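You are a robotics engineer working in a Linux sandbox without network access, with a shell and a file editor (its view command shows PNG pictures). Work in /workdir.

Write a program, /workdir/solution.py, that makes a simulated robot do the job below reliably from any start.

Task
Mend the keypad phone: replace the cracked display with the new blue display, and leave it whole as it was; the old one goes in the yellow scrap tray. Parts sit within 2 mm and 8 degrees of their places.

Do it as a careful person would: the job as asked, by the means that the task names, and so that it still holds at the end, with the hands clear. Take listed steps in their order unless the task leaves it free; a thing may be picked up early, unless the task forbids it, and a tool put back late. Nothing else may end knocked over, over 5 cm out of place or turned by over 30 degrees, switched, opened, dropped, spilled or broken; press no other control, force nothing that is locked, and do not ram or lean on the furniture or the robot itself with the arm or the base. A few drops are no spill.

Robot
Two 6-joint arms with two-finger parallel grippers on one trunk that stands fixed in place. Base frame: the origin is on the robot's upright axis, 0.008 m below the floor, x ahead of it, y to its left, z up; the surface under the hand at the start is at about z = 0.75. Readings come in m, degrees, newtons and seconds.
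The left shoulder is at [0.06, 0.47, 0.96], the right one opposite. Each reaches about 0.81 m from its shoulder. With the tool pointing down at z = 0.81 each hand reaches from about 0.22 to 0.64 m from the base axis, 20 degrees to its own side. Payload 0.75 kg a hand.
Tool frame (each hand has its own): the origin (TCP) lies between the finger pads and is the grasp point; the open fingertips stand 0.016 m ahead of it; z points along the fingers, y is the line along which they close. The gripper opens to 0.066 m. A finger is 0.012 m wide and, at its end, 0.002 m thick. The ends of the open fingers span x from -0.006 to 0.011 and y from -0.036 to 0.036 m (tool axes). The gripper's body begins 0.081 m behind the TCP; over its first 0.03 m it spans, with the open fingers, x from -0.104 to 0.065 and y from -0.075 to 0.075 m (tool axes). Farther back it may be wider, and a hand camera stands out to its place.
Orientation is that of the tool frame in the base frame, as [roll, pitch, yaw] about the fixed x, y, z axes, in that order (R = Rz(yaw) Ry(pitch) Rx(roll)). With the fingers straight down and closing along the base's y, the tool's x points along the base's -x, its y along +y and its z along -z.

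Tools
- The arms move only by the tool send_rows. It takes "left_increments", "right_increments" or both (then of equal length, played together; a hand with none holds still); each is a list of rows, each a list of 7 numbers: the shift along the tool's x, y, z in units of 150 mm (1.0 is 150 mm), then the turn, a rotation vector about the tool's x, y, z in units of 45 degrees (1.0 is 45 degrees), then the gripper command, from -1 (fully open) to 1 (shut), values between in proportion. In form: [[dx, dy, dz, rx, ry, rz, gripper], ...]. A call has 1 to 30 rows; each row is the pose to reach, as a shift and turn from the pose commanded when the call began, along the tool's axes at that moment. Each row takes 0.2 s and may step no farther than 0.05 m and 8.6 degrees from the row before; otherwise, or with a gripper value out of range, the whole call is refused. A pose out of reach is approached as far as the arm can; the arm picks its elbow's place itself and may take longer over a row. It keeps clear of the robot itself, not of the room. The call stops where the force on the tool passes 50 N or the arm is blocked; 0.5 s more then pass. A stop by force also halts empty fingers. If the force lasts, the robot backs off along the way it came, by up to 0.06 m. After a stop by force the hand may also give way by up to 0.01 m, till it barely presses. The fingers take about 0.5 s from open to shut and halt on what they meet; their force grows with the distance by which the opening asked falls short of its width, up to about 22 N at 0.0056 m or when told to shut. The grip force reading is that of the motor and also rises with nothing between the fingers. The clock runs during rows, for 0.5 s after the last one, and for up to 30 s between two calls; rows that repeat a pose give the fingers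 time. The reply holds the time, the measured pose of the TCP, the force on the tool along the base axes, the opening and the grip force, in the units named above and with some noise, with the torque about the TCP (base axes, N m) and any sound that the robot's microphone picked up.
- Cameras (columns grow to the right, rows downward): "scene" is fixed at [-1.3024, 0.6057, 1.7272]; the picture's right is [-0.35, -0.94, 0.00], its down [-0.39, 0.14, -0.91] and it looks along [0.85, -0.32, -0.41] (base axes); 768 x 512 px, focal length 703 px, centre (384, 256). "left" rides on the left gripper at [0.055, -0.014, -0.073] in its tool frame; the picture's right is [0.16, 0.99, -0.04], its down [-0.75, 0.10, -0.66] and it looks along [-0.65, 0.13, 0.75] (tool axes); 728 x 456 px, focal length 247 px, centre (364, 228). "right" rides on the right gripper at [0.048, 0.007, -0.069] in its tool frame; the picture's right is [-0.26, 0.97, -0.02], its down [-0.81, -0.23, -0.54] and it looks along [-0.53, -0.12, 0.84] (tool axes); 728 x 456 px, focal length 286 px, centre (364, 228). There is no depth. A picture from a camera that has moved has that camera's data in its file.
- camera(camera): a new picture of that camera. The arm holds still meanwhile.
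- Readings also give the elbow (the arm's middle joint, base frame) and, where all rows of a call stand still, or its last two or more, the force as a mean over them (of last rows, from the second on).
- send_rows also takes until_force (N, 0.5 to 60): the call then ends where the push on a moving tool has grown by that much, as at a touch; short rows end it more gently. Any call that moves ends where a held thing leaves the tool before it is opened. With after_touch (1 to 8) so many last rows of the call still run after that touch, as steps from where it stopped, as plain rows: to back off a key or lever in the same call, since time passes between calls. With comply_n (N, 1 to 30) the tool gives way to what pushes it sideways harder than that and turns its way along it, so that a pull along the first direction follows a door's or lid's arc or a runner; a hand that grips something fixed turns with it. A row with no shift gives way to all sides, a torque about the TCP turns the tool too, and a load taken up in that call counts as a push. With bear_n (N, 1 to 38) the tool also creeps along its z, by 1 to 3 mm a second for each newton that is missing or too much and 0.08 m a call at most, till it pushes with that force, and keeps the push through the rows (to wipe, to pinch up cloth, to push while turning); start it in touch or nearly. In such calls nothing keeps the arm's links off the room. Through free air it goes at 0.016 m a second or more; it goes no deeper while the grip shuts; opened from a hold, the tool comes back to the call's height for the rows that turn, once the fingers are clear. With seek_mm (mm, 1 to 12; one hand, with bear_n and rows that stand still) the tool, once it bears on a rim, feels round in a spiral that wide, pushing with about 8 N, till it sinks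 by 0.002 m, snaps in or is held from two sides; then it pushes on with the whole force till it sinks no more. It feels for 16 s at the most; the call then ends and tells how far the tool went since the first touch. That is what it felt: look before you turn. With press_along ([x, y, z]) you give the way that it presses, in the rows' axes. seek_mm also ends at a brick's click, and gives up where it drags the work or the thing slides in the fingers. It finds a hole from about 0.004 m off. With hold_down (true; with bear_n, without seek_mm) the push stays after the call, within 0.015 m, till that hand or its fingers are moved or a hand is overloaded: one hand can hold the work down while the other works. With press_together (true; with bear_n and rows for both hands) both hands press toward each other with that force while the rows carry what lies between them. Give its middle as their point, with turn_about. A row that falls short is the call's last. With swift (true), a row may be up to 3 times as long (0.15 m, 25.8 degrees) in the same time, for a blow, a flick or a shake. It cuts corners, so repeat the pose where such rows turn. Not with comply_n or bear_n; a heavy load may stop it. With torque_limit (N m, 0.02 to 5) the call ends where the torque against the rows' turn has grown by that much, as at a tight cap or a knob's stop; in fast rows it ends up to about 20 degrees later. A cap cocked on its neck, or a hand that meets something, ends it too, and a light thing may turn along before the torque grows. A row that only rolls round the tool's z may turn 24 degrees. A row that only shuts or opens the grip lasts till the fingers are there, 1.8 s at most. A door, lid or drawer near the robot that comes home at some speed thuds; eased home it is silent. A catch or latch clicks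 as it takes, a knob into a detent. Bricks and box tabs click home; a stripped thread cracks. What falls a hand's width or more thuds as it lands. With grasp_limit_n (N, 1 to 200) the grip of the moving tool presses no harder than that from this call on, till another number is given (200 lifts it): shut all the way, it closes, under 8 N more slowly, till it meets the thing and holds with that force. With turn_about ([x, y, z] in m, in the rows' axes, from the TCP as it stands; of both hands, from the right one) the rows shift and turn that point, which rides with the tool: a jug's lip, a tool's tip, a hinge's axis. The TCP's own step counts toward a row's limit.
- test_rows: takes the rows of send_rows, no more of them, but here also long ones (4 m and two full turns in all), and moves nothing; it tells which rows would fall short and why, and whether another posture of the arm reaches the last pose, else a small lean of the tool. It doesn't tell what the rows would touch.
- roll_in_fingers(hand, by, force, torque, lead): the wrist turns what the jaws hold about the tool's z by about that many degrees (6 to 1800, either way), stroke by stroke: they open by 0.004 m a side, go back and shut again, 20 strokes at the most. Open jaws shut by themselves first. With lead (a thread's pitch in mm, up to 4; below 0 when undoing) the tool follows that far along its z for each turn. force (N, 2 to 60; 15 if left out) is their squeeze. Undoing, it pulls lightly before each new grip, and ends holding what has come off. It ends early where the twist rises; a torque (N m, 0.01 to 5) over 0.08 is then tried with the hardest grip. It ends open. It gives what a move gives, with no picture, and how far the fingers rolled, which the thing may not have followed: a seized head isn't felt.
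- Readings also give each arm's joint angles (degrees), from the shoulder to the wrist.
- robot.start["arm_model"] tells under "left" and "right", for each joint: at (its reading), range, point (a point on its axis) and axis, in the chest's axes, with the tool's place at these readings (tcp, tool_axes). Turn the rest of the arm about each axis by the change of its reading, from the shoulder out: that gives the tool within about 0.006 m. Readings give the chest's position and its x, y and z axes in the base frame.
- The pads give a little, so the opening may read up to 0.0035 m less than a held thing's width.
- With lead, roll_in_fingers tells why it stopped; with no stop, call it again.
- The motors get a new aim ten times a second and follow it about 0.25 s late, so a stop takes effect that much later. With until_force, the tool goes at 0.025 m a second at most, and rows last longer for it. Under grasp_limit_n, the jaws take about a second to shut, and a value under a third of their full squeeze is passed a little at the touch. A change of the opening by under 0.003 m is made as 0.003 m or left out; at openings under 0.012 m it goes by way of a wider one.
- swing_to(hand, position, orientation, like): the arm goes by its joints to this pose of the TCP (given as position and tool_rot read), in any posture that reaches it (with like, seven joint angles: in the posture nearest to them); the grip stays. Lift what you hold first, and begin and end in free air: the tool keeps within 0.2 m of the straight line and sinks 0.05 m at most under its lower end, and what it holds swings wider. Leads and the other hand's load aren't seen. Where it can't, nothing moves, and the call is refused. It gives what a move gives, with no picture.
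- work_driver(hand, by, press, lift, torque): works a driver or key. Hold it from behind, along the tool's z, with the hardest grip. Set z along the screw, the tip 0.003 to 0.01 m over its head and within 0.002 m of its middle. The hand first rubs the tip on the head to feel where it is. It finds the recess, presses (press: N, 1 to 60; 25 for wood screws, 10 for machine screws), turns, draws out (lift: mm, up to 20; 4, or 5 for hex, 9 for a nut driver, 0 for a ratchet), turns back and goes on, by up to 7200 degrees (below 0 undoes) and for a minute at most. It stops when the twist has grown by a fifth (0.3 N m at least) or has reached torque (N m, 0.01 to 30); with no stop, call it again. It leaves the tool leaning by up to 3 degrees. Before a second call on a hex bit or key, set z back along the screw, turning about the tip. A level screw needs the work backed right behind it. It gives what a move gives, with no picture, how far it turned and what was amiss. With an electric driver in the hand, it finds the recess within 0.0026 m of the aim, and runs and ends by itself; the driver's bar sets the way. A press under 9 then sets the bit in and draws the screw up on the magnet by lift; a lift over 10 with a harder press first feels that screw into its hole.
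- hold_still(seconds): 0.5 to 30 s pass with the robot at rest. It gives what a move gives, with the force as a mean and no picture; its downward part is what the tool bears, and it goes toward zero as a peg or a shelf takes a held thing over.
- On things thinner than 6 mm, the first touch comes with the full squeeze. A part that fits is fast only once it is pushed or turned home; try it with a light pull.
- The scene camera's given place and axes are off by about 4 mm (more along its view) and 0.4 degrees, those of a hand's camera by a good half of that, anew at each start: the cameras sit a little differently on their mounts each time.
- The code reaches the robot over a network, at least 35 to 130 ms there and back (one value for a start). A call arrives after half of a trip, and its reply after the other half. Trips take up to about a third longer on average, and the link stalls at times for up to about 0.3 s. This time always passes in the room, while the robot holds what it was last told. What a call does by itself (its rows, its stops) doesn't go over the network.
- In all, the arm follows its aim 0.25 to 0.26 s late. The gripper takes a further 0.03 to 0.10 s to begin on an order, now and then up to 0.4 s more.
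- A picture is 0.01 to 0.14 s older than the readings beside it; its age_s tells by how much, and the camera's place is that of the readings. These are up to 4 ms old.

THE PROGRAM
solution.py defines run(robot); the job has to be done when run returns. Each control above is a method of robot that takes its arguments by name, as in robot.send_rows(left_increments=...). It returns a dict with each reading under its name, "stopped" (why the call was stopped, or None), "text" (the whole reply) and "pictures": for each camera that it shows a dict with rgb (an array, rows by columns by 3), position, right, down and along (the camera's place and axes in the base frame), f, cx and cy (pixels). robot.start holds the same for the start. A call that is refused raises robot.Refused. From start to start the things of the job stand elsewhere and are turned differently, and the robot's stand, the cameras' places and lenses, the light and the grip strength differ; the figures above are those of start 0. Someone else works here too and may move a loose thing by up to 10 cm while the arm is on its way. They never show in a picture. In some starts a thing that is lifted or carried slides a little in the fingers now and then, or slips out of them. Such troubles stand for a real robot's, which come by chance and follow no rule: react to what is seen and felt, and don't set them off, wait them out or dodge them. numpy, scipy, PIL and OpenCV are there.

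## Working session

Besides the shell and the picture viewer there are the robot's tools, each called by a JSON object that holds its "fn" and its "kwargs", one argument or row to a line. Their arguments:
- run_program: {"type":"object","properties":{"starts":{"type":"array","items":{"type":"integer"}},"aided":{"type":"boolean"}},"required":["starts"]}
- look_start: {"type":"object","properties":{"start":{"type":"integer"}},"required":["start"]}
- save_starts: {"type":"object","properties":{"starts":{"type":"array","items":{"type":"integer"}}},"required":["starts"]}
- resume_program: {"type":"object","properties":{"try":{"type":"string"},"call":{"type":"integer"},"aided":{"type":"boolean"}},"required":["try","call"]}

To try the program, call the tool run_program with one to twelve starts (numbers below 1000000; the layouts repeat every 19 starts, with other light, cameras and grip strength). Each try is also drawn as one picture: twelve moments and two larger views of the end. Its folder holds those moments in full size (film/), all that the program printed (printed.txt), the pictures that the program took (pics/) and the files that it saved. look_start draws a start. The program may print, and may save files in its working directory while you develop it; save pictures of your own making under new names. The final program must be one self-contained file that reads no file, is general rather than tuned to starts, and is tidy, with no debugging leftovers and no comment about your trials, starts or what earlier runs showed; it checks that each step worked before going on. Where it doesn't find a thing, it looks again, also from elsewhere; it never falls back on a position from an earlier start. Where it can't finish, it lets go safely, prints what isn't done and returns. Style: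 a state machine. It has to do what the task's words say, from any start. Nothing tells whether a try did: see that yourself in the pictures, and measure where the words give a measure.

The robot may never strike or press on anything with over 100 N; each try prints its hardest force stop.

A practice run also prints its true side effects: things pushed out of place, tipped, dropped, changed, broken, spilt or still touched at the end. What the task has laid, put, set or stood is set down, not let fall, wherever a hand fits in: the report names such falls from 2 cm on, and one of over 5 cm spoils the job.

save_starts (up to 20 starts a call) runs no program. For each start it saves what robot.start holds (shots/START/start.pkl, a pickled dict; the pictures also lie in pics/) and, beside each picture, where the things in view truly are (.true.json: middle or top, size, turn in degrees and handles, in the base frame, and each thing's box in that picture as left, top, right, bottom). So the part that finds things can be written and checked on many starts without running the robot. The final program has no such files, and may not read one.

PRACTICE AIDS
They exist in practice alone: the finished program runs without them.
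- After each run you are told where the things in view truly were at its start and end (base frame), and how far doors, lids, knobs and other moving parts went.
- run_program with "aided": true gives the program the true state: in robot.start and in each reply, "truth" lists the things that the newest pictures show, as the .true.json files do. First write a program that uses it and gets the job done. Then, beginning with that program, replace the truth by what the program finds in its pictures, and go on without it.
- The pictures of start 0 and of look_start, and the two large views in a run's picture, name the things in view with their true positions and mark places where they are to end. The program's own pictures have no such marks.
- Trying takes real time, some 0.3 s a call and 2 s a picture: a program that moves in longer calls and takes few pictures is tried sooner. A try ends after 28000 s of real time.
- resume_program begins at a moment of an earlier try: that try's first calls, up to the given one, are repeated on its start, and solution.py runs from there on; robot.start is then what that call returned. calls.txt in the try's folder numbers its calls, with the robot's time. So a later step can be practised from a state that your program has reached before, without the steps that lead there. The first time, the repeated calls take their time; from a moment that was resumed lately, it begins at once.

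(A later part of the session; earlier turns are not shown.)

```bash
cd /workdir && cat src/d_view.py src/f_table.py
```

```text
# ---------------------------------------------------------------- pictures

LOG_FLOOR = 12      # added to grey levels before their logarithm is taken


class Sighting:
    """Where a shape was fitted, the share of it in view, and the share of that which matched."""

    def __init__(self, frame, in_view, matched):
        self.frame, self.in_view, self.matched = frame, in_view, matched

    def __bool__(self):
        return bool(self.in_view > 0.4 and self.matched > 0.55)


class View:
    """One picture of a hand camera."""

    def __init__(self, arm, picture):
        self.arm, self.opening = arm, arm.opening
        self.joints = arm.solve(camera_frame(picture) @ inv(arm.mount), arm.joints)
        self.rgb = cv2.GaussianBlur(np.asarray(picture["rgb"], np.float32), (0, 0), 0.6)
        self.log = np.log(self.rgb + LOG_FLOOR)
        self.focal = picture["f"]
        self.centre = np.array([picture["cx"], picture["cy"]]) - 0.5
        self.refresh()

    def refresh(self):
        """Take over the arm's present calibration, and mask the fingers."""
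        self.hand = self.arm.hand_at(self.joints)
        self.eye = self.hand @ self.arm.eye_in_hand()
        self.clear = np.zeros(self.rgb.shape[:2], np.float32)
        self.clear[4:-4, 4:-4] = 1
        for side in (1, -1):
            self.mask(carried(self.hand, finger_corners(self.opening, side, 75 * MM)))

    def mask(self, points):
        hull = cv2.convexHull(np.clip(self.project(points), -3000, 3000).astype(np.int32))
        cv2.fillConvexPoly(self.clear, hull, 0)
        cv2.polylines(self.clear, [hull], True, 0, 7)

    def project(self, points, eye=None):
        local = carried(inv(self.eye if eye is None else eye), points)
        return self.centre + self.focal * local[..., :2] / np.maximum(local[..., 2:], MM)

    def cast(self, pixels, height):
        """Where the rays through these pixels meet a level plane."""
        rays = np.c_[(pixels - self.centre) / self.focal, np.ones(len(pixels))] @ self.eye[:3, :3].T
        return origin_of(self.eye) + rays * (height - self.eye[2, 3]) / np.minimum(rays[:, 2:], -1e-3)

    @staticmethod
    def sample(image, pixels):
        flat = pixels.reshape(-1, 2).astype(np.float32)
        sheet = np.resize(flat, (len(flat) // 1024 + 1, 1024, 2))
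        values = cv2.remap(image, sheet, None, cv2.INTER_LINEAR, borderMode=cv2.BORDER_REPLICATE)
        return values.reshape((-1,) + image.shape[2:])[:len(flat)].reshape(pixels.shape[:-1] + image.shape[2:])

    def colours(self, points):
        """Which of the points are in view, and the logarithms of their red, green and blue."""
        pixels = self.project(points)
        return self.sample(self.clear, pixels) > 0.99, np.moveaxis(self.sample(self.log, pixels), -1, 0)

    def glass(self, frame):
        """How streaky and how blue a display's glass looks."""
        seen, (red, _, blue) = self.colours(carried(frame, GLASS))
        if not seen.any():
            return 0.0, 0.0
        streaks = cv2.morphologyEx(cv2.blur(red, (2, 2)), cv2.MORPH_TOPHAT, np.ones((7, 7), np.uint8))
        return np.percentile(streaks[seen], 90), np.median((blue - red)[seen])

    def trace(self, shape, frame):
        """The shape's edge points, their pixels, and the outward direction at each."""
        eye = inv(frame) @ self.eye
        points = shape.seen_from(origin_of(eye))
        pixels = self.project(points, eye)
        along = self.project(points + shape.along * MM, eye) - pixels
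        outward = along[..., ::-1] * [-1, 1] / (norm(along, axis=-1, keepdims=True) + 1e-9)
        return points, pixels, outward

    def likeness(self, shape, frames, slack):
        """For each frame, the mean contrast across the shape's edges, slack pixels to each side."""
        _, pixels, outward = self.trace(shape, frames)
        step = self.sample(self.log, pixels - slack * outward) - self.sample(self.log, pixels + slack * outward)
        contrast = np.clip(np.sum(step * shape.hues, -1), -0.3, 1)
        return np.where(self.sample(self.clear, pixels) > 0.5, contrast, 0.15).mean(-1)

    def blackness(self):
        """Two measures of black against green or red for each pixel. Gold counts as black."""
        log = cv2.blur(self.log, (3, 3))
        red, green, blue = np.moveaxis(log, -1, 0)
        black = -log.max(-1) - 1.5 * np.ptp(log, axis=-1)
        warm = np.minimum(red - green, 0.5 - (red - green)).clip(-0.3, 0.1)
        gold = cv2.dilate(np.uint8((green - blue > 0.15) & (warm > 0.07)), np.ones((2, 2)))
        return np.dstack([np.where(gold, np.percentile(black, 90), black) / 0.3, warm / 0.12])

    def blots(self, ring, core, frames):
        """For each frame, up to 1: how much blacker all the core's points are than the ring round them."""
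        pixels = self.trace(ring, frames)[1]
        least = self.sample(self.blackness, self.project(carried(frames, core))).min(-2, keepdims=True)
        contrast = np.clip(least - self.sample(self.blackness, pixels), -0.5, 1).mean(-1)
        return np.where(self.sample(self.clear, pixels) > 0.5, contrast, 0.2).mean(-1)

    def edges(self, shape, frame, slack):
        """The true edges within slack pixels of the shape's, and how many of these are in view."""
        points, pixels, outward = self.trace(shape, frame)
        way = np.arange(-2 * slack - 6, 2 * slack + 7) / 2
        line = pixels[:, None] + way[:, None] * outward[:, None]
        beside = outward[:, None, ::-1] * [-1, 1]
        colour = sum(self.sample(self.rgb, line + k * beside) for k in (-1, 0, 1)) / 3
        level = np.sum(np.log(colour + LOG_FLOOR) * shape.hues[:, None], -1)
        step = (level[:, 3:-9] - level[:, 9:-3]) * (1 - 0.5 * (way[6:-6] / slack) ** 2)
        best = step.argmax(1) + 6
        near = colour[np.arange(len(best))[:, None], best[:, None] + np.arange(-5, 6)]
        change = np.sum((near[:, 2:] - near[:, :-2]) * (near[:, 8:9] - near[:, 2:3]), -1)
        change = np.maximum(change - 0.4 * change[:, 2:-2].max(1, keepdims=True), 0) + 1e-9
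        offset = way[best] + change @ np.arange(-2, 2.5, 0.5) / change.sum(1)
        visible = self.sample(self.clear, pixels) > 0.99
        sharp = visible & (step.max(1) > 0.22)
        return Edges(self, points[sharp], (pixels + offset[:, None] * outward)[sharp], outward[sharp]), visible.sum()

    def fit(self, shape, guess, spread, slacks=(8, 5, 3, 2, 2)):
        """Fit a shape near a guess; spread holds the expected errors: across, in height, in tilt, in yaw."""
        spread = np.array(spread)[[0, 0, 1, 2, 2, 3]]
        step = np.zeros(6)
        for slack in slacks:
            edges, visible = self.edges(shape, nudged(guess, step), slack)
            step = robust_fit(lambda s: edges.misses(inv(nudged(guess, s)) @ self.eye),
                              step, spread, slack ** 1.3 / 3, 3)
        frame = nudged(guess, step)
        hits = np.sum(np.abs(edges.misses(inv(frame) @ self.eye)) < 1)
        return Sighting(frame, visible / len(shape.points), hits / max(visible, 1))

    def search(self, shape, key, heights, near, radius, spread):
        """Look for a level shape. key gives the hue, middle and breadth of a patch on it."""
        hue, anchor, breadth = key
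        span = int(1.8 * breadth * self.focal / max(self.eye[2, 3] - max(heights), 0.06)) + 4
        response = cv2.morphologyEx(cv2.blur(self.log @ np.float32(hue), (3, 3)), cv2.MORPH_TOPHAT,
                                    np.ones((span, span), np.uint8)) * self.clear
        pixels = np.argwhere(response > 0.15)[np.argsort(-response[response > 0.15]), ::-1]
        turns = rotation(np.arange(0, 360, 5)[:, None] * [0, 0, DEG])
        order = np.argsort(np.arange(len(shape.points)) * 0.618034 % 1)
        leads = []
        for height in heights:
            spots = self.cast(pixels, height)
            spots = spots[norm(spots[:, :2] - near[:2], axis=1) < radius]
            if not len(spots):
                continue
            cells = np.round(spots[:, :2] / (3 * MM)) @ [1, 1000]
            spots = spots[np.sort(np.unique(cells, return_index=True)[1])[:1500]]
            frames = pose(turns, spots[:, None] - turns @ anchor).reshape(-1, 4, 4)
            for count, kept in ((10, 3000), (40, 200), (len(order), 1)):
                distance = norm(origin_of(frames) - origin_of(self.eye), axis=1)
                slack = np.maximum(2 * MM * self.focal / distance, 1.8)[:, None, None]
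                score = self.likeness(shape[order[:count]], frames, slack)
                frames = frames[np.argsort(-score)[:kept]]
            leads.append((score.max(), frames[0]))
        leads.sort(key=lambda lead: -lead[0])
        found = [self.fit(shape, frame, spread, (5, 4, 3, 2, 2)) for _, frame in leads[:3]]
        return max(found, key=lambda s: (bool(s), s.matched * s.in_view ** 0.3), default=None)


class Edges:
    """Points of a shape, with the edges that were found for them in a view."""

    def __init__(self, view, points, pixels, outward):
        self.view, self.points, self.pixels, self.outward = view, points, pixels, outward

    def misses(self, eye, scale=1.0):
        return np.sum((self.view.project(self.points * scale, eye) - self.pixels) * self.outward, -1)


def camera_frame(picture):
    return pose(square_axes([picture["right"], picture["down"], picture["along"]]), picture["position"])


def finger_corners(opening, side, length):
    """A finger's far, inner edge from above down to the tip, and its near, outer edge back up."""
    far, near, outer = np.array([(-4.9, -0.13, 0), (4.9, -0.13, 0), (4.9, 2.0, 0)]) * MM
    corners = np.array([far + np.multiply((-0.35, 0.095, -1), length), far, near,
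                        outer, outer + np.multiply((0.205, 0.43, -1), length)])
    return (corners + [0, opening / 2, 0]) * [1, side, 1]


def finger_shape(opening):
    points, along = [], []
    for side in (1, -1):
        corners = finger_corners(opening, side, 20 * MM)
        for first in (0, 1, 3):
            edge = corners[first + 1] - corners[first]
            points += [corners[first] + share * edge for share in np.linspace(0.15, 0.85, 10)]
            along += [-side * edge / norm(edge)] * 10
    return Shape(np.array(points), np.array(along), np.tile(DARK, (60, 1)), np.zeros(60))


# ---------------------------------------------------------------- the table

CELL = 4 * MM
TRAY_SIZE = np.array([105, 80, 20]) * MM
TRAY_FLOOR = 4 * MM


def yellowness(red, green, blue):
    """1 for the tray's yellow, 0 for glare, -1 for any other colour."""
    yellow = (np.minimum(red, green) - blue > 0.35) & (np.abs(red - green - 0.15) < 0.3)
    return np.where(yellow, 1, np.where(red > np.log(245 + LOG_FLOOR), 0, -1))


def box_mean(cells, size, yaw):
    """For each cell, the mean over a box of this size and yaw around it."""
    reach = np.arange(-25, 26) * CELL
    local = np.stack(np.meshgrid(reach, reach, indexing="ij"), -1) @ spin(z=yaw)[:2, :2]
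    box = np.all(np.abs(local) <= size[:2] / 2, -1)
    return cv2.filter2D(np.float32(cells), -1, np.float32(box) / box.sum(), borderType=cv2.BORDER_CONSTANT)


class Table:
    """A map of the table top: where it is bare, and where it is yellow."""

    def __init__(self, height):
        self.height = height
        x, y = np.meshgrid(np.arange(0.18, 0.68, CELL), np.arange(-0.6, 0.6, CELL), indexing="ij")
        self.points = np.stack([x, y, np.full_like(x, height)], -1)
        self.forget()

    def forget(self):
        self.bare = np.zeros(self.points.shape[:2], bool)
        self.yellow = np.zeros(self.points.shape[:2])

    def colours(self, view, height):
        seen, colours = view.colours(self.points + [0, 0, height])
        steep = norm(self.points - origin_of(view.eye), axis=-1) < 1.7 * (view.eye[2, 3] - self.height)
        return seen & steep, colours

    def note_bare(self, view):
        seen, (red, green, _) = self.colours(view, 0)
        if seen.any():
            greenish = seen & (green - red > np.percentile((green - red)[seen], 85) - 0.11)
            self.bare |= greenish & (green > np.median(green[greenish]) - 0.7)

    def note_yellow(self, view):
        votes = []
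        for height in (TRAY_FLOOR, TRAY_SIZE[2]):
            seen, colours = self.colours(view, height)
            votes.append(seen * yellowness(*colours))
        votes = np.min(votes, axis=0)
        self.yellow = np.where(votes != 0, votes, self.yellow)

    def top(self):
        """The cells within the outline of the largest stretch of bare table."""
        outlines, _ = cv2.findContours(cv2.medianBlur(np.uint8(self.bare), 7), cv2.RETR_LIST, cv2.CHAIN_APPROX_SIMPLE)
        cells = np.zeros(self.bare.shape, np.uint8)
        if outlines:
            cv2.fillConvexPoly(cells, cv2.convexHull(max(outlines, key=cv2.contourArea)), 1)
        return cells > 0

    def under(self, frame, size):
        local = carried(inv(levelled(frame)), self.points)
        return np.all(np.abs(local[..., :2]) <= size[:2] / 2, -1)

    def tray(self):
        """The middle of the tray's floor, with x along its long side; None if it is not on the map."""
        yaws = np.arange(0, 180, 10) * DEG
        yellow = np.where(self.top(), self.yellow, -1)
        scores = np.array([box_mean(yellow, TRAY_SIZE, yaw) for yaw in yaws])
        if scores.max() < 0.3:
            return None
        turn, row, column = np.nonzero(scores > scores.max() - 0.04)
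        yaw = np.angle(np.exp(2j * yaws[turn]).sum()) / 2
        return shift(*self.points[row, column].mean(0)) @ shift(z=TRAY_FLOOR) @ spin(z=yaw)

    def spots(self, size, taken):
        """Poses on the table at which a box of this size finds room."""
        free = (cv2.medianBlur(np.uint8(self.bare), 3) > 0) & self.top() & ~taken
        return np.concatenate([pose(spin(z=yaw)[:3, :3], self.points[box_mean(free, size, yaw) > 0.999])
                               for yaw in np.arange(-90, 91, 15) * DEG])
```

```bash
cd /workdir && sed -n 1,345p src/g_job.py
```

```text
# ---------------------------------------------------------------- the job

# Views of the closed phone for calibration: distance, yaw, lean and roll.
FAR_VIEWS = [(0.14, 0, 0, 0), (0.12, 40, 5, 0), (0.12, -40, 5, 0)]
NEAR_VIEWS = [(0.06, -60, 0, 0), (0.06, 0, 0, 14), (0.07, 0, 20, 0), (0.06, 0, 0, -14), (0.06, 60, 0, 0)]
# Rows of views over the table: how far ahead, how far aside the first one, and how high.
OUTLOOKS = [(0.29, 0.02, 0.22), (0.26, 0.03, 0.25), (0.33, 0.06, 0.17)]
CARRY_HEIGHT = 44 * MM
TOUCH, TUG, HOLD, PUSH, PULL, PRESS = 5, 14, 20, 27, 28, 38      # newtons
MOST_SETBACKS, MOST_STEPS = 8, 400


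class Place(enum.Enum):
    TABLE = "on the table"
    TRAY = "in the scrap tray"
    PHONE = "in the phone"


State = enum.Enum("State", "FIND_PHONE CALIBRATE SURVEY PLAN REACH BRACE GRIP PULL LIFT PARK SCRAP INSERT "
                           "PRESS CHECK NEXT RECOVER LOOK_DOWN SEARCH EXAMINE TURN GIVE_UP FINISH END")


class Job:
    """The state machine: each state is the method of its name, and gives the next state."""

    def __init__(self, robot):
        self.robot, self.sounds = robot, []
        left, right = self.arms = [Arm(robot, name, self.sounds) for name in ("left", "right")]
        left.other, right.other = right, left
        self.high = min(arm.hand[2, 3] for arm in self.arms)
        self.set_scale(np.array([0.97, 0.97, 0.88]))
        self.main = self.helper = self.arm = self.phone = self.table = self.tray = self.board = None
        self.grasp = self.pinch = self.then = None
        self.way_back, self.bad_pinches, self.failed_steps = [], [], []
        self.pulling, self.heard_before, self.searches = False, 0, 0

    def set_scale(self, scale):
        self.scale = scale
        self.cover, self.keypad, self.clamp, self.old, self.new, self.receiver = self.parts = make_parts(scale)
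        self.closed = (HOLDER + CLOSED_CASE).scaled(scale) + self.keypad.seated
        self.todo = [(self.cover, Place.TABLE), (self.keypad, Place.TABLE), (self.clamp, Place.TABLE),
                     (self.old, Place.TRAY), (self.new, Place.PHONE), (self.clamp, Place.PHONE),
                     (self.receiver, Place.PHONE), (self.keypad, Place.PHONE), (self.cover, Place.PHONE)]

    @property
    def part(self):
        return self.todo[0][0]

    @property
    def place(self):
        return self.todo[0][1]

    @property
    def setbacks(self):
        return self.failed_steps.count(self.steps_left()[:1])

    def steps_left(self):
        return [f"{part.name} {place.value}" for part, place in self.todo]

    def note_setback(self, trouble):
        print(f"Setback: {trouble}")
        self.failed_steps.append(self.steps_left()[:1])

    def run(self):
        state = State.FIND_PHONE
        state = vars(self).pop('resumed', state)  #DEV
        for step in itertools.count():
            if state is State.END:
                return
            if step == MOST_STEPS:
                state = State.GIVE_UP
            dbg_state(self, state)  #DEV
            try:
                state = getattr(self, state.name.lower())()
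            except (Setback, self.robot.Refused) as trouble:
                self.note_setback(trouble)
                state = self.after_setback(state, trouble)

    def after_setback(self, state, trouble):
        if state in (State.GIVE_UP, State.FINISH):
            return State.FINISH if state is State.GIVE_UP else State.END
        if self.setbacks > MOST_SETBACKS:
            return State.GIVE_UP
        if self.board is None:
            return State.FIND_PHONE if self.table is None else State.SURVEY
        return State.LOOK_DOWN if isinstance(trouble, Lost) else State.RECOVER

    # Getting about

    def withdraw(self, arm):
        aside = shift(0.30, 0.75 * arm.shoulder[1], self.high) @ DOWN
        if norm(gap(arm.hand, aside)[:3]) > 0.03:
            arm.go(shift(z=np.clip(self.high - 0.2 - arm.hand[2, 3], 0.03, 0.08)) @ arm.hand)
            arm.go(aside, pace=0.04)

    def use(self, arm):
        self.arm = arm
        self.withdraw(arm.other)

    def travel(self, goal, above=20 * MM):
        """Go low over the things to a point above the goal."""
        arm, level = self.arm, self.table.height + CARRY_HEIGHT
        if arm.hand[2, 3] < level - 3 * MM:
            arm.go(shift(z=level - arm.hand[2, 3]) @ arm.hand, pace=0.008)
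        arm.go(shift(z=max(level - goal[2, 3], above)) @ goal, pace=0.02)
        arm.aim_at(goal)

    # Finding things

    def sight_phone(self, view, heights, near, radius):
        return view.search(self.closed, (RED, origin_of(self.cover.seat), 20 * MM), heights, near, radius, ROUGH)

    def first_views(self):
        for arm in self.arms:
            yield arm.look()
        for x, y in ((0.24, 0.05), (0.24, 0.16), (0.34, 0.05)):
            for arm in self.arms:
                self.use(arm)
                arm.go(shift(x, np.sign(arm.shoulder[1]) * y, self.high) @ DOWN)
                yield arm.look()

    def find_phone(self):
        for view in self.first_views():
            sighting = self.sight_phone(view, self.high - np.arange(0.14, 0.40, 0.02), np.array([0.4, 0]), 0.35)
            if sighting:
                self.phone = levelled(sighting.frame)
                self.main, self.helper = sorted(self.arms, key=lambda arm: norm(arm.shoulder - origin_of(self.phone)))
                return State.CALIBRATE
        raise Setback("the phone is not to be seen")

    def study_phone(self, arm):
        """Calibrate an arm on the closed phone, whose size is measured on the way. Gives the phone's pose."""
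        self.use(arm)
        phone, views, frames = self.phone, [], []
        heading = np.arctan2(*(origin_of(phone) - arm.shoulder)[1::-1])
        for plan in (FAR_VIEWS, NEAR_VIEWS):
            for distance, yaw, lean, roll in plan:
                arm.go(arm.vantage(origin_of(phone), distance, heading / 3 + yaw * DEG, lean * DEG, roll * DEG))
                view = arm.look()
                sighting = view.fit(self.closed, phone, ROUGH) or self.sight_phone(
                    view, phone[2, 3] + np.arange(-0.04, 0.06, 0.012), origin_of(phone), 0.1)
                if sighting:
                    views.append(view)
                    frames.append(sighting.frame)
                    phone = levelled(sighting.frame)
            if len(views) < len(plan) - 1:
                raise Setback(f"the {arm.name} camera lost sight of the phone")
            for _ in range(2):
                phone, growth = arm.calibrate(views, frames, self.closed)
                self.set_scale(self.scale * growth)
                frames = [view.fit(self.closed, phone, CLOSE).frame for view in views]
        print('   ', arm.name, 'res %.2f' % arm.residual, len(views), 'scale', self.scale * 100, 'phone', origin_of(phone) / MM)  #DEV
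        return phone

    def calibrate(self):
        self.phone = seen_by_helper = self.study_phone(self.helper)
        self.phone = self.study_phone(self.main)
        self.helper.base = self.phone @ inv(seen_by_helper)
        self.table = Table(self.phone[2, 3] + TABLE_LEVEL * self.scale[2])
        for part in self.parts:
            part.frame = self.phone @ part.seat
        return State.SURVEY

    def mistaken(self, view, part, sighting):
        """Whether something else has been taken for a display: the new one's glass is plain and blue."""
        streaks, blue = view.glass(sighting.frame)
        if part in (self.old, self.new): print('      glass %.2f %.2f match %.2f' % (streaks, blue, sighting.matched), part.name)  #DEV
        return part is (self.old if streaks < 0.13 and blue > 0.1 else self.new)

    def spot(self, view, part, near, radius):
        """Look for a part that lies on the table or on something low. After a doubtful find, look beside it."""
        heights, found = self.table.height + part.size[2] + np.array([0, 10, 20, 30]) * MM, []
        for _ in range(3):
            sighting = view.search(part.shape, part.key, heights, near, radius, LYING)
            if sighting and not self.mistaken(view, part, sighting):
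                found.append(sighting)
            if sighting is None or sighting.matched < 0.45 or (found and found[-1].matched > 0.75):
                break
            view.mask(part.corners(sighting.frame))
        view.refresh()
        return max(found, key=lambda sighting: sighting.matched, default=None)

    def overviews(self, arm, x, first, height):
        self.use(arm)
        arm.open_wide()
        for y in first + np.array([0, 0.16, 0.32]):
            arm.go(shift(x, np.sign(arm.shoulder[1]) * y, self.table.height + height) @ spin(y=10 * DEG) @ DOWN)
            yield arm.look()

    def look_for(self, part):
        """Map the table anew, each time from other places, and find the part and the tray on it."""
        outlook, self.searches = OUTLOOKS[self.searches % len(OUTLOOKS)], self.searches + 1
        arms = sorted(self.arms, key=lambda arm: arm is not self.arm)
        views = [view for arm in arms for view in self.overviews(arm, *outlook)]
        self.table.forget()
        for view in views:
            self.table.note_bare(view)
            self.table.note_yellow(view)
        tray = self.table.tray()
        if tray is not None:
            self.tray = tray
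        elif self.tray is None or self.place is Place.TRAY:
            raise Setback("the scrap tray is not to be seen")
        dbg_map(self)  #DEV
        found = filter(None, (self.spot(view, part, origin_of(view.hand), 0.32) for view in views))
        sighting = max(found, key=lambda sighting: sighting.matched * sighting.in_view, default=None)
        if not sighting:
            raise Setback(f"the {part.name} is not to be seen")
        part.frame = levelled(sighting.frame)

    def survey(self):
        self.look_for(self.new)
        self.board = self.new.frame
        return State.PLAN

    def search(self):
        self.look_for(self.part)
        return State.PLAN

    def views_round(self, point, distance, yaws):
        for yaw in yaws:
            self.arm.go(self.arm.vantage(point, distance, yaw * DEG))
            self.arm.open_wide()
            yield self.arm.look()

    def look_down(self):
        """Look closely round the place where the part was last known."""
        part = self.part
        if part is self.receiver:
            return State.EXAMINE
        point = np.append(part.frame[:2, 3], self.table.height + 20 * MM)
        for view in self.views_round(point, 0.09, (0, 40, -40)):
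            sighting = self.spot(view, part, point, 0.13)
            sighting = sighting and view.fit(part.shape, sighting.frame, LOOSE)
            if sighting: dbg_fit('down', part.frame, sighting)  #DEV
            if sighting and sighting.matched > 0.75 and sighting.in_view > 0.6:
                part.frame = sighting.frame
                return State.PLAN
        return State.SEARCH

    def examine(self):
        """Find the stray receiver. It is so small that it takes views from several sides."""
        part, reach = self.part, 0.12 + 0.01 * self.setbacks
        near = self.phone @ part.seat if self.setbacks % 3 == 2 else part.frame
        point = np.append(near[:2, 3], self.table.height + part.size[2])
        grid = np.mgrid[-reach:reach:2 * MM, -reach:reach:2 * MM, :26 * MM:4 * MM].reshape(3, -1).T
        views = list(self.views_round(point, 0.6 * reach, (-50, 0, 50)))
        found = []
        for guess in itertools.islice(part.candidates(point + grid, views), 5):
            close = list(self.views_round(origin_of(guess), 0.035, (45, -45)))
            frame = part.locate(guess, close)
            found.append((part.certainty(frame, close), frame, close))
            for view in close: dbg_fit('examine', frame, view.fit(part.shape, frame, np.array(LEVEL) / 100))  #DEV
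            print('    close %.2f' % found[-1][0], 'above table %.1f' % ((frame[2, 3] - point[2]) / MM))  #DEV
            if found[-1][0] > 0.8:
                break
        certainty, frame, close = max(found, key=lambda find: find[0])
        if certainty < 0.55 - 0.01 * self.setbacks:
            raise Lost(f"the {part.name} is not to be seen")
        if frame[2, 3] < point[2] + 3.5 * MM:
            frame[2, 3] = point[2]
        part.find_mesh(frame, close)
        return State.NEXT if self.in_place(close[0]) else State.PLAN

    def sight_part(self, view):
        """Find the part where it lies under the hand. Tells whether it is about where it was thought to be."""
        part = self.part
        sighting = view.fit(part.shape, part.frame, part.spread)
        if part is not self.receiver and not (sighting and sighting.matched > 0.7):
            sighting = self.spot(view, part, origin_of(part.frame), 0.14) or sighting
            sighting = view.fit(part.shape, sighting.frame, part.spread)
        dbg_fit('take', part.frame, sighting)  #DEV
        needed = part.least_match if norm(gap(part.frame, sighting.frame)[:3]) < 3 * MM else 0.68
        if sighting.in_view < 0.4 or sighting.matched < needed:
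            raise Lost(f"the {part.name} is not where it was")
        frame = sighting.frame if tilt_of(sighting.frame) > 4 * DEG else levelled(sighting.frame)
        moved, part.frame = gap(part.frame, frame), frame
        return norm(moved[:3]) < 15 * MM and norm(moved[3:]) < 10 * DEG

    def sight_held(self):
        """Measure how the part sits in the fingers. Gives the view."""
        self.expect_held()
        part, view = self.part, self.arm.look()
        guesses = (view.hand @ shift(x * MM) @ spin(y=turn * part.spread[2]) @ inv(self.grasp)
                   for turn in (0, 2, -2) for x in (0, 5, -5))
        expected = view.hand @ inv(self.grasp)
        held = max((view.fit(part.shape, guess, part.spread) for guess in guesses),
                   key=lambda sighting: sighting.matched - 0.5 * norm(gap(expected, sighting.frame)[3:]))
        dbg_fit('held', expected, held)  #DEV
        if held and part.upright:
            self.grasp = inv(held.frame) @ view.hand
        part.frame = view.hand @ inv(self.grasp)
        return view

    def sight_body(self, view, guess):
        """The phone's body, by what shows of it beside the part."""
        beside = {self.cover: self.keypad.seated, self.keypad: self.clamp.seated}
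        dbg_fit('body', guess, view.fit(beside.get(self.part, KEYPAD_POCKET.scaled(self.scale)), guess, CLOSE, (6, 4, 3, 2, 2)))  #DEV
        return view.fit(beside.get(self.part, KEYPAD_POCKET.scaled(self.scale)), guess, CLOSE, (6, 4, 3, 2, 2))

    def follow_body(self, view):
        """The body has some play in its holder: keep its place up to date while its empty pocket shows."""
        if self.part in (self.new, self.clamp):
            body = self.sight_body(view, self.phone)
            if body.in_view > 0.15 and body.matched > 0.7:
                self.phone = shift(z=self.phone[2, 3] - body.frame[2, 3]) @ levelled(body.frame)

    def off_seat(self, body):
        """The part's pose as seen from its seat in the body."""
        return inv(body @ self.part.seat) @ self.part.frame

    def at_seat(self):
        return norm(origin_of(self.off_seat(self.phone))) < 6 * MM

    def seated(self):
        off, slack = self.off_seat(self.phone), 2.2 if self.part.clicks else 1 + self.setbacks / 6
        return norm(off[:2, 3]) < 1.7 * MM and off[2, 3] < 1.2 * MM * slack and tilt_of(off) < 1.4 * DEG * slack

    def yellow_round(self, view):
        """From -1 to 1: how much of what lies round the part is the tray's yellow."""
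        seen, colours = view.colours(carried(self.part.frame, ROUND_DISPLAY))
        return np.mean(yellowness(*colours) * seen)

    def in_place(self, view):
        """Whether the part already lies where this step would put it."""
        if self.place is Place.TRAY:
            return self.yellow_round(view) > 0.5 and tilt_of(self.part.frame) < 4 * DEG
        fast = self.clicked() or not self.part.clicks
        return self.place is Place.PHONE and fast and self.part.upright and self.seated()

    # Choosing

    def tray_pose(self, arm, grasp):
        """The best pose for the cracked display in the tray, and its cost."""
        yaws = np.arange(0, 360, 15) * DEG
        frames = self.tray @ shift(z=self.old.size[2]) @ pose(rotation(yaws[:, None] * [0, 0, 1]))
        across = (inv(self.tray) @ frames @ grasp)[:, 1, 1] ** 2
        costs = arm.strain(frames @ grasp) + 1.5 * across
        return frames[costs.argmin()], costs.min()

    def plan(self):
        """Choose arm and grasp; where none serves for the whole way, the part goes by way of the table."""
        if self.place is Place.TRAY and self.table.tray() is None:
            return State.SEARCH
        part, options = self.part, []
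```

```bash
cd /workdir && sed -n 346,690p src/g_job.py
```

```text
        arms, pinches = [self.main] if self.at_seat() else self.arms, part.pinches
        if self.at_seat() or not self.bad_pinches:
            pinches = pinches[::3] if part in (self.old, self.new) else pinches[:1]
        for arm, pinch, backward, lean in itertools.product(arms, pinches, (False, True), part.leans):
            grasp = part.grasp(lean * DEG, pinch, backward)
            cost = (arm.strain(part.frame @ grasp) + (lean / 10) ** 2 + max(pinch.cost, backward)
                    + 14 * self.bad_pinches.count(pinch))
            ways = {State.PARK: 12}
            if self.place is Place.TRAY:
                ways[State.SCRAP] = self.tray_pose(arm, grasp)[1]
            if not part.upright and lean == (TURN_LEAN if backward else -TURN_LEAN):
                ways[State.TURN] = -20
            if self.place is Place.PHONE and arm is self.main and part.upright and not (pinch.cost or backward):
                ways[State.INSERT] = arm.strain(self.phone @ part.seat @ grasp)
            options += [(cost + more, arm, grasp, pinch, then) for then, more in ways.items()]
        cost, arm, self.grasp, self.pinch, self.then = min(options, key=lambda option: option[0])
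        if np.isinf(cost):
            raise Setback(f"the {part.name} is out of reach")
        print('   ', arm.name, 'cost %.1f' % cost, 'yaw %.0f' % (yaw_of(self.grasp @ DOWN) / DEG), 'lean %.0f' % (180 - tilt_of(self.grasp) / DEG), self.then)  #DEV
        self.use(arm)
        return State.REACH

    def free_spot(self):
        """A pose for the part on the bare table, within reach of the arm that needs it next."""
        part, table = self.part, self.table
        taken = table.under(self.phone, HOLDER_SIZE * self.scale) | table.under(self.board, 2 * self.new.size)
        taken |= np.roll(~table.bare & (table.points[..., 0] > self.phone[0, 3] + 0.08), -9, axis=0)
        taken |= table.points[..., 0] > self.phone[0, 3] + 0.115
        for other in self.parts:
            if other is not part:
                taken |= table.under(other.frame, other.size)
        taker, leans = self.main, [0, 12] if part.upright else [-TURN_LEAN]
        if self.place is Place.TRAY:
            taker = min(self.arms, key=lambda arm: norm(arm.shoulder - origin_of(self.tray)))
        for margin in (16 * MM, 6 * MM, 0):
            room = part.size + 14 * MM + margin + 24 * MM * np.abs(self.grasp[:3, 1])
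            frames = table.spots(room, taken) @ shift(z=part.size[2])
            way = origin_of(frames) - origin_of(self.phone)
            costs = (self.arm.strain(frames @ self.grasp) + 8 * norm(way, axis=1)
                     + np.min([taker.strain(frames @ part.grasp(lean * DEG)) + lean / 10 for lean in leans], axis=0))
            if self.place is Place.TABLE:
                costs += 3 * np.isfinite(self.helper.strain(frames @ part.grasp(20 * DEG)))
            if np.isfinite(costs).any() and costs.min() < (np.inf if margin == 0 else 7):
                print('    spot', origin_of(frames[costs.argmin()]) / MM, 'yaw %.0f cost %.1f margin %.0f' % (yaw_of(frames[costs.argmin()]) / DEG, costs.min(), margin / MM))  #DEV
                return frames[costs.argmin()]
        raise Setback(f"there is no room for the {part.name} on the table")

    # Taking a part

    def holding(self):
        return self.arm.grip > 0.99 and self.arm.opening > self.pinch.width / 5

    def expect_held(self):
        if not self.holding():
            raise Setback(f"the {self.part.name} slipped out of the fingers")

    def reach(self):
        """Bring the open fingers down on both sides of the part."""
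        arm, part = self.arm, self.part
        self.travel(part.frame @ self.grasp, above=35 * MM)
        arm.set_fingers(self.pinch.width + 14 * MM)
        for clearance in (7 * MM, 3 * MM):
            view = arm.look()
            if not self.sight_part(view):
                return State.PLAN
            if self.in_place(view):
                return State.CHECK if part.clicks else State.NEXT
            arm.aim_at(part.frame @ self.grasp)
            if arm.off_line > 0.8 * MM or arm.height > part.depth + RUN_UP:
                arm.settle(part.depth + clearance, 0.8 * MM)
        if self.at_seat(): print('    was', fmt(gap(np.eye(4), self.off_seat(self.sight_body(LASTVIEW, self.phone).frame))))  #DEV
        if self.at_seat() and self.place is not Place.PHONE and not self.setbacks:
            part.seat[2, 3] += self.off_seat(self.phone)[2, 3]
            self.new.seat = self.old.seat
        arm.set_fingers(self.pinch.width + (7 if self.bad_pinches else 10.5) * MM)
        arm.creep(0, TOUCH)
        if arm.height > 1.2 * MM:
            self.bad_pinches.append(self.pinch)
            raise Setback(f"the fingers don't get down beside the {part.name}")
        self.pulling = part.clicks and self.at_seat()
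        return State.BRACE if self.pulling else State.GRIP

    def brace(self):
        """Hold the phone down at its lower end with the other hand, lest it comes out of its holder."""
        helper = self.helper
        spot = np.array([-46, 9 * np.sign(helper.shoulder[1]), 13.5 if self.part is self.cover else 4]) * MM
        point = origin_of(self.phone @ shift(*spot * self.scale))
        helper.set_fingers(8 * MM)
        way = helper.way_beside(point, self.table.height + 18 * MM)
        if way is None:
            return State.GRIP
        for hand in [shift(z=0.06) @ way[0], *way[:-1]]:
            helper.go(hand, pace=0.01 if self.way_back else 0.03)
            self.way_back.append(hand)
        helper.aim_at(way[-1])
        with contextlib.suppress(NoWay):
            helper.creep(-10 * MM, HOLD)
        print('    helper', fmt(gap(helper.goal, helper.hand)), helper.force)  #DEV
        if abs(helper.height) > 7 * MM:
            raise Setback(f"the {helper.name} hand didn't come down on the phone")
        return State.GRIP

    def unbrace(self):
        helper = self.helper
        if self.way_back and helper.hand[2, 3] < self.way_back[-1][2, 3] - 8 * MM:
            with contextlib.suppress(NoWay):
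                helper.aim_at(helper.hand)
                helper.ease()
                helper.creep(4 * MM, TOUCH)
        while self.way_back:
            with contextlib.suppress(NoWay):
                helper.go(self.way_back.pop(), pace=0.01)
        self.use(self.arm)

    def grip(self):
        arm, part = self.arm, self.part
        arm.set_fingers(0)
        print('    width %.1f for %.1f' % (arm.opening / MM, self.pinch.width / MM), fmt(gap(arm.goal, arm.hand)))  #DEV
        if abs(arm.opening - self.pinch.width) > 4 * MM or not self.holding():
            arm.set_fingers(self.pinch.width + 14 * MM)
            self.bad_pinches.append(self.pinch)
            raise Setback(f"the fingers didn't get hold of the {part.name}")
        self.grasp = inv(part.frame) @ arm.hand
        arm.aim_at(arm.hand)
        return State.PULL if self.pulling else State.LIFT

    def pull(self):
        """Pull a part out of its catch. If the phone's body comes along, push it back into its holder."""
        arm, part = self.arm, self.part
        arm.creep(3 * MM, PULL)
        self.unbrace()
        if arm.height < part.depth + MM:
            arm.creep(part.depth + 1.5 * MM, PULL)
        view = self.sight_held()
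        body = max((self.sight_body(view, guess) for guess in (self.phone, part.frame @ inv(part.seat))),
                   key=lambda sighting: sighting.matched)
        print('    apart', fmt(gap(np.eye(4), self.off_seat(body.frame))), 'height %.1f' % (arm.height / MM)); truths('body')  #DEV
        if arm.height < 3 * MM:
            raise Setback(f"the {part.name} doesn't come off")
        if body.matched < 0.5 or self.off_seat(body.frame)[2, 3] > arm.height / 3:
            self.pulling = False
            return State.LIFT
        self.note_setback(f"the phone's body came along with the {part.name}")
        self.heard_before = len(self.sounds)
        arm.creep(-3 * MM, PULL)
        self.release()
        return State.PLAN if self.clicked() else State.PRESS

    def lift(self):
        arm = self.arm
        if arm.height < self.part.size[2]:
            arm.creep(self.part.size[2], TUG)
        self.expect_held()
        if arm.height < 3 * MM:
            self.release()
            raise Setback(f"the {self.part.name} is stuck")
        self.bad_pinches = []
        return self.then

    def turn(self):
        """Have the receiver set on its edge with the hand leaning the other way, so that it tips onto its next face."""
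        self.grasp = shift(z=2 * MM) @ self.part.tipped(-2 * TURN_LEAN * DEG) @ self.grasp
        return State.PARK

    # Putting a part down

    def release(self):
        arm = self.arm
        self.part.frame = levelled(arm.hand @ inv(self.grasp))
        arm.ease()
        arm.set_fingers(arm.opening + 8 * MM)
        arm.steer(*[arm.on_line(arm.height + rise * MM, 1) for rise in (2, 6, 10, 14)])

    def set_down(self, frame):
        arm = self.arm
        arm.aim_at(frame @ self.grasp)
        arm.settle(8 * MM, 2.5 * MM)
        arm.creep(-9 * MM, TOUCH)
        self.expect_held()
        print('    touch', fmt(gap(arm.goal, arm.hand)), arm.force)  #DEV
        if not -7 * MM < arm.height < 4 * MM:
            self.table.bare &= ~self.table.under(frame, self.part.size)
            raise Setback(f"the {self.part.name} didn't come to rest where it should")
        self.release()

    def park(self):
        frame = self.free_spot()
        self.travel(frame @ self.grasp)
        self.sight_held()
        self.set_down(frame)
        if not self.part.upright:
            return State.EXAMINE
        return State.NEXT if self.place is Place.TABLE else State.PLAN

    def scrap(self):
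        arm, part = self.arm, self.part
        for _ in range(4):
            self.travel(self.tray_pose(arm, self.grasp)[0] @ self.grasp, above=40 * MM)
            view = self.sight_held()
            view.mask(part.corners(part.frame))
            self.table.note_yellow(view)
            tray = self.table.tray()
            if tray is None:
                return State.PARK
            moved, self.tray = norm(gap(self.tray, tray)[:3]), tray
            dbg_map(self)  #DEV
            frame, cost = self.tray_pose(arm, self.grasp)
            if np.isinf(cost):
                return State.PARK
            if moved < 12 * MM:
                break
        self.set_down(frame)
        view = arm.look()
        self.sight_part(view)
        print('    yellow %.2f' % self.yellow_round(view)); truths('cracked', 'scrap tray')  #DEV
        if self.yellow_round(view) < 0:
            raise Setback(f"the {part.name} doesn't lie in the tray")
        return State.NEXT

    def insert(self):
        """Lower the part onto its seat, again and again until it sinks in."""
        arm, part = self.arm, self.part
        self.travel(self.phone @ part.seat @ self.grasp)
        self.heard_before = len(self.sounds)
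        for attempt in range(9):
            if attempt % 3 == 0:
                arm.settle(part.size[2] + 6 * MM, 1.5 * MM)
                view = self.sight_held()
                view.mask(part.corners(part.frame))
                self.follow_body(view)
                goal = self.phone @ part.seat @ self.grasp
                if arm.spare_reach(goal) < 10 * MM or (part.seat @ self.grasp)[2, 3] < -0.3 * MM:
                    return State.PARK
                arm.aim_at(goal)
            arm.settle(part.rim + 2.5 * MM, 0.5 * MM, engaged=part.rim - 0.3 * MM)
            arm.creep(-2 * MM, TUG if part.clicks and attempt % 3 == 2 else TOUCH)
            print('    peck', fmt(gap(arm.goal, arm.hand)), arm.force, self.sounds[self.heard_before:])  #DEV
            if not part.clicks or arm.height > 2.8 * MM:
                self.heard_before = len(self.sounds)        # any click was that of the body in its holder
            if self.clicked() or arm.height < ((2 if part.clicks else 0.6) + attempt / 12) * MM:
                break
            if part.rests_on and attempt == 5:
                self.todo[:0] = [(part, Place.TABLE), (part.rests_on, Place.PHONE)]
                raise Setback(f"the {part.name} doesn't go down over the {part.rests_on.name}")
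        if part.clicks and not self.clicked():
            arm.creep(-2 * MM, PUSH)
            print('    push', fmt(gap(arm.goal, arm.hand)), arm.force, self.sounds[self.heard_before:])  #DEV
        self.expect_held()
        self.release()
        return State.CHECK

    def clicked(self):
        return self.sounds[self.heard_before:][-1:] == ["snap"]

    def press(self):
        """Press the part home with the fingertips on its two side rails."""
        arm, part = self.arm, self.part
        hand = part.frame @ pose(self.grasp[:3, :3])
        arm.aim_at(hand)
        arm.set_fingers(part.size[1] - 7 * MM)
        arm.settle(4 * MM, 0.6 * MM)
        with contextlib.suppress(Setback):      # a stop by force only ends the push
            arm.creep(-4 * MM, PRESS)
        print('    press', fmt(gap(arm.goal, arm.hand)), arm.force, arm.opening, self.sounds[self.heard_before:])  #DEV
        arm.ease()
        arm.go(shift(z=15 * MM) @ hand, pace=0.005)
        if not self.clicked():
            raise Setback(f"the {part.name} doesn't click home")
        return State.NEXT if self.place is Place.PHONE else State.PLAN

    def check(self):
        """See that the part sits in its seat, and that no catch has been left open."""
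        arm, part = self.arm, self.part
        arm.open_wide()
        view = arm.look()
        self.follow_body(view)
        sighting = view.fit(part.mark, self.phone @ part.seat, part.spread)
        dbg_fit('check', self.phone @ part.seat, sighting); truths('body', part.name[-6:] if part is not self.new else 'new')  #DEV
        if not sighting or (part is self.receiver and sighting.matched < 0.6):
            raise Lost(f"the {part.name} is not in its seat")
        part.frame = sighting.frame
        if not (self.seated() or self.clicked()):
            raise Setback(f"the {part.name} sits askew")
        open_catches = sum(later.clicks for later, place in self.todo[1:] if place is Place.PHONE)
        if part.clicks and (not self.clicked() or self.sounds.count("pop") - self.sounds.count("snap") > open_catches):
            return State.PRESS
        return State.NEXT

    def next(self):
        self.todo.pop(0)
        self.bad_pinches, self.searches = [], 0
        if not self.todo:
            return State.FINISH
        return State.CHECK if self.part is self.receiver else State.PLAN

    # When something has gone wrong, and the end

    def let_go(self):
        """Lower what the hand holds until it rests, and open the fingers."""
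        self.arm.aim_at(self.arm.hand)
        self.arm.creep(self.table.height - self.arm.hand[2, 3], TOUCH)
        self.release()

    def recover(self):
        self.unbrace()
        if self.pulling and self.holding():
            self.let_go()
        self.pulling = False
        self.arm.go(shift(z=15 * MM) @ self.arm.hand, pace=0.005)
        if self.holding():
            return State.PARK
        if self.arm.grip > 0.99:
            self.part.frame = levelled(self.arm.hand @ inv(self.grasp))
            if self.part is self.clamp:
                self.receiver.frame = self.clamp.frame @ inv(self.clamp.seat) @ self.receiver.seat
            return State.LOOK_DOWN
        if self.part is self.receiver:
            return State.EXAMINE
        return State.PLAN if self.setbacks % 2 or self.pinch in self.bad_pinches else State.SEARCH

    def give_up(self):
        print("Not done: " + "; ".join(self.steps_left()))
        if self.way_back:
            self.unbrace()
        if self.arm is not None and self.holding():
            self.let_go()
        return State.FINISH

    def finish(self):
        for arm in self.arms:
            self.withdraw(arm)
        return State.END


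def run(robot):
    Job(robot).run()
```

```bash
cd /workdir && cat dev/ev.sh; ls runs | tail -15; dev/ev.sh 057_start181 0 100000 | cut -c1-170 | tail -120
```

```text
#!/bin/bash
# ev.sh RUN_startS from to : main events
grep "^#\|DROP\|Setback\|test \|heard\|peck\|push\|press \|check\|held\|take\|down \|width\|helper\|apart\|close\|truth\|glass\|blot\|mesh\|spot\|cost\|touch" /workdir/runs/$1/dev.txt | awk -v a=$2 -v b=$3 '/^#/{n=substr($1,2)+0} n>=a && n<=b' | cut -c1-125
056_start1017
056_start1018
056_start1019
056_start1020
056_start1021
057_start179
057_start180
057_start181
057_start182
057_start183
057_start184
057_start185
057_start186
057_start187
057_start188
#1531 RECOVER receiver
#1533 EXAMINE receiver
    blot 0.83 [452.3 46.7 756.4 | 0.0 0.0 170.0]
    close 0.85 above table 21.5
    mesh [1. 1.] [0.06 0.21] [451.7 46.2 758.0 | 0.0 0.0 -5.3]
      truth gold mesh receiver [0.464, 0.054, 0.753] 84.0 0 [0.75, 0.756]
#1548 PLAN receiver
    left cost 2.3 yaw 0 lean 8 State.INSERT
#1548 REACH receiver
    #1553 take [0.6 0.2 0.0 | -0.0 -0.0 0.5] view 1.00 match 0.50
    #1560 take [-1.0 0.3 -0.0 | -0.0 0.0 -1.6] view 1.00 match 0.50
#1570 GRIP receiver
    width 15.7 for 16.8 [-0.7 0.1 0.2 | 0.2 0.1 -0.1]
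#1572 LIFT receiver
#1584 INSERT receiver
    #1591 held [0.4 -1.0 0.0 | -0.0 0.0 0.7] view 0.60 match 1.00
    peck [1.8 -0.0 1.3 | -0.1 -0.2 0.1] [-1.8  2.1  5. ] []
    peck [1.2 -1.2 1.2 | -0.5 -0.2 -0.1] [ 1.  -2.   8.2] []
    peck [2.3 -1.9 1.1 | -0.5 -0.4 -0.2] [ 1.1 -1.3  5.4] []
    #1646 held [0.1 -0.6 0.0 | -0.0 -0.0 -0.8] view 0.55 match 0.55
    peck [0.7 -0.9 0.9 | -0.4 -0.3 -0.1] [-1.8  3.1  7.3] []
    peck [-0.3 -0.4 1.2 | 0.0 -0.1 0.0] [-2.5  3.7  5.5] []
    peck [1.6 -1.6 0.7 | -0.2 -0.5 -0.3] [ 2.1 -3.   8.6] []
#1694 CHECK receiver
    #1697 check [2.6 -0.2 -0.0 | -0.0 0.0 -0.7] view 1.00 match 1.00
      truth keypad phone body [0.415, 0.055, 0.745] -92.0 0 [0.741, 0.75]
      truth gold mesh receiver [0.472, 0.053, 0.753] 87.0 0 [0.75, 0.756]
Setback: the receiver sits askew
#1697 RECOVER receiver
#1699 EXAMINE receiver
    blot 0.71 [397.2 46.1 752.4 | 0.0 0.0 0.0]
    close 0.65 above table 18.6
    blot 0.65 [459.2 44.1 756.4 | 0.0 0.0 0.0]
    close 0.76 above table 21.1
    blot 0.57 [513.2 198.1 740.4 | 0.0 0.0 80.0]
    close 0.55 above table 2.2
    blot 0.45 [315.2 170.1 740.4 | 0.0 0.0 0.0]
    close 0.24 above table 7.4
    blot 0.44 [483.2 46.1 744.4 | 0.0 0.0 0.0]
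    close 0.48 above table 9.4
    mesh [1. 1.] [ 0.14 -0.08] [459.1 45.2 757.6 | 0.0 0.0 -3.3]
      truth gold mesh receiver [0.472, 0.053, 0.753] 87.0 0 [0.75, 0.756]
#1738 PLAN receiver
    left cost 2.6 yaw 0 lean 8 State.INSERT
#1738 REACH receiver
    #1743 take [1.1 -0.2 -0.0 | -0.0 0.0 10.9] view 1.00 match 0.40
#1743 PLAN receiver
    left cost 2.9 yaw 0 lean 8 State.INSERT
#1743 REACH receiver
    #1748 take [0.1 0.4 -0.0 | -0.0 0.0 1.2] view 1.00 match 0.45
    #1755 take [0.0 0.3 0.0 | 0.0 0.0 -5.1] view 1.00 match 0.45
#1761 GRIP receiver
    width 15.9 for 16.8 [-0.7 0.6 -0.9 | 0.3 0.4 -0.1]
#1763 LIFT receiver
#1767 INSERT receiver
    #1774 held [4.9 -0.1 0.7 | 0.0 0.0 0.9] view 0.55 match 0.73
    peck [1.2 -1.9 1.0 | -0.5 -0.2 -0.3] [-1.  -0.9 10. ] []
    peck [-0.1 -0.6 1.1 | -0.2 0.2 0.2] [-2.   2.   5.3] []
    peck [0.2 -1.5 0.9 | -0.5 -0.0 0.1] [ 1.2 -2.   7.9] []
    #1827 held [-6.0 1.1 -0.6 | 0.0 0.6 -5.1] view 0.65 match 0.85
    peck [0.4 -0.5 0.2 | -0.2 -0.1 -0.2] [ 2.2 -2.6  6.9] []
#1855 CHECK receiver
    #1858 check [1.0 -0.7 -0.0 | -0.0 0.0 1.1] view 1.00 match 1.00
      truth keypad phone body [0.415, 0.055, 0.745] -92.0 0 [0.741, 0.75]
      truth gold mesh receiver [0.47, 0.052, 0.753] 89.0 0 [0.75, 0.756]
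#1858 NEXT receiver
#1858 PLAN keypad
    left cost 0.3 yaw 0 lean 0 State.INSERT
#1858 REACH keypad
    #1865 take [-1.7 -0.1 2.1 | -1.1 -1.6 0.4] view 1.00 match 0.92
    #1876 take [0.2 0.2 -0.8 | -0.4 -1.6 -0.0] view 1.00 match 0.83
#1910 GRIP keypad
    width 42.8 for 43.3 [0.8 -0.9 -0.0 | -0.3 -0.2 0.0]
#1912 LIFT keypad
#1924 INSERT keypad
    #1931 held [1.7 -0.2 -2.3 | -1.9 -5.1 -0.9] view 1.00 match 0.78
    peck [0.1 -0.5 -1.5 | -0.2 -0.2 -0.2] [ 0.7 -0.1  8.6] []
#1961 CHECK keypad
    #1964 check [-2.0 0.3 -0.1 | -0.9 -0.1 -1.2] view 1.00 match 0.87
      truth white keypad [0.381, 0.057, 0.754] -93.0 2 [0.748, 0.76]
      truth keypad phone body [0.415, 0.055, 0.745] -92.0 0 [0.741, 0.75]
Setback: the keypad sits askew
#1964 RECOVER keypad
#1966 PLAN keypad
    left cost 0.5 yaw 0 lean 0 State.INSERT
#1966 REACH keypad
    #1971 take [-0.5 -0.1 0.7 | 0.1 0.8 0.2] view 1.00 match 0.92
    #1976 take [0.2 0.0 0.0 | -0.6 1.2 0.0] view 1.00 match 0.85
#1986 GRIP keypad
    width 42.8 for 43.3 [-0.9 -0.2 0.1 | 0.1 0.1 0.0]
#1988 LIFT keypad
#2002 INSERT keypad
    #2011 held [0.2 -0.1 0.3 | -1.5 1.4 -0.4] view 1.00 match 0.78
    peck [-0.1 -0.6 0.2 | 0.1 -0.1 -0.1] [-1.8  1.   6.6] []
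#2029 CHECK keypad
    #2032 check [-0.1 -0.1 -0.3 | -0.7 -1.1 -0.2] view 1.00 match 0.80
      truth white keypad [0.383, 0.056, 0.754] -92.0 0 [0.749, 0.759]
      truth keypad phone body [0.415, 0.055, 0.745] -92.0 0 [0.741, 0.75]
#2032 NEXT keypad
#2032 PLAN front cover
    left cost 0.6 yaw 0 lean 4 State.INSERT
#2032 REACH front cover
    #2039 take [-0.6 3.1 0.6 | 0.4 0.3 -1.8] view 0.78 match 1.00
    #2046 take [0.3 0.0 -0.8 | 0.5 0.2 -0.1] view 0.78 match 0.98
#2076 GRIP front cover
    width 53.7 for 53.6 [-1.4 0.9 -0.3 | 0.0 -0.1 0.1]
#2078 LIFT front cover
#2086 INSERT front cover
    #2093 held [-0.4 0.6 0.1 | 0.0 0.0 -0.0] view 0.75 match 0.94
    peck [0.4 -0.6 0.8 | -0.3 -0.3 -0.2] [ 0.6 -0.8  8. ] []
      #2129 heard snap stopped None [[1.8, -2.0, 19.7]]
    push [-0.1 -0.4 -0.8 | -0.4 0.0 0.1] [ 2.3 -2.  27.8] ['snap']
#2143 CHECK front cover
    #2146 check [-0.5 -0.1 -0.1 | 0.1 0.1 0.2] view 0.79 match 0.92
      truth keypad phone body [0.415, 0.055, 0.745] -92.0 0 [0.741, 0.75]
      truth red front cover [0.415, 0.055, 0.755] -92.0 0 [0.75, 0.759]
#2146 PRESS front cover
    press [0.6 -0.3 -0.9 | -0.4 -0.2 -0.1] [ 3.8 -6.5 43.7] 0.0466 ['snap']
#2190 NEXT front cover
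#2190 FINISH 
```

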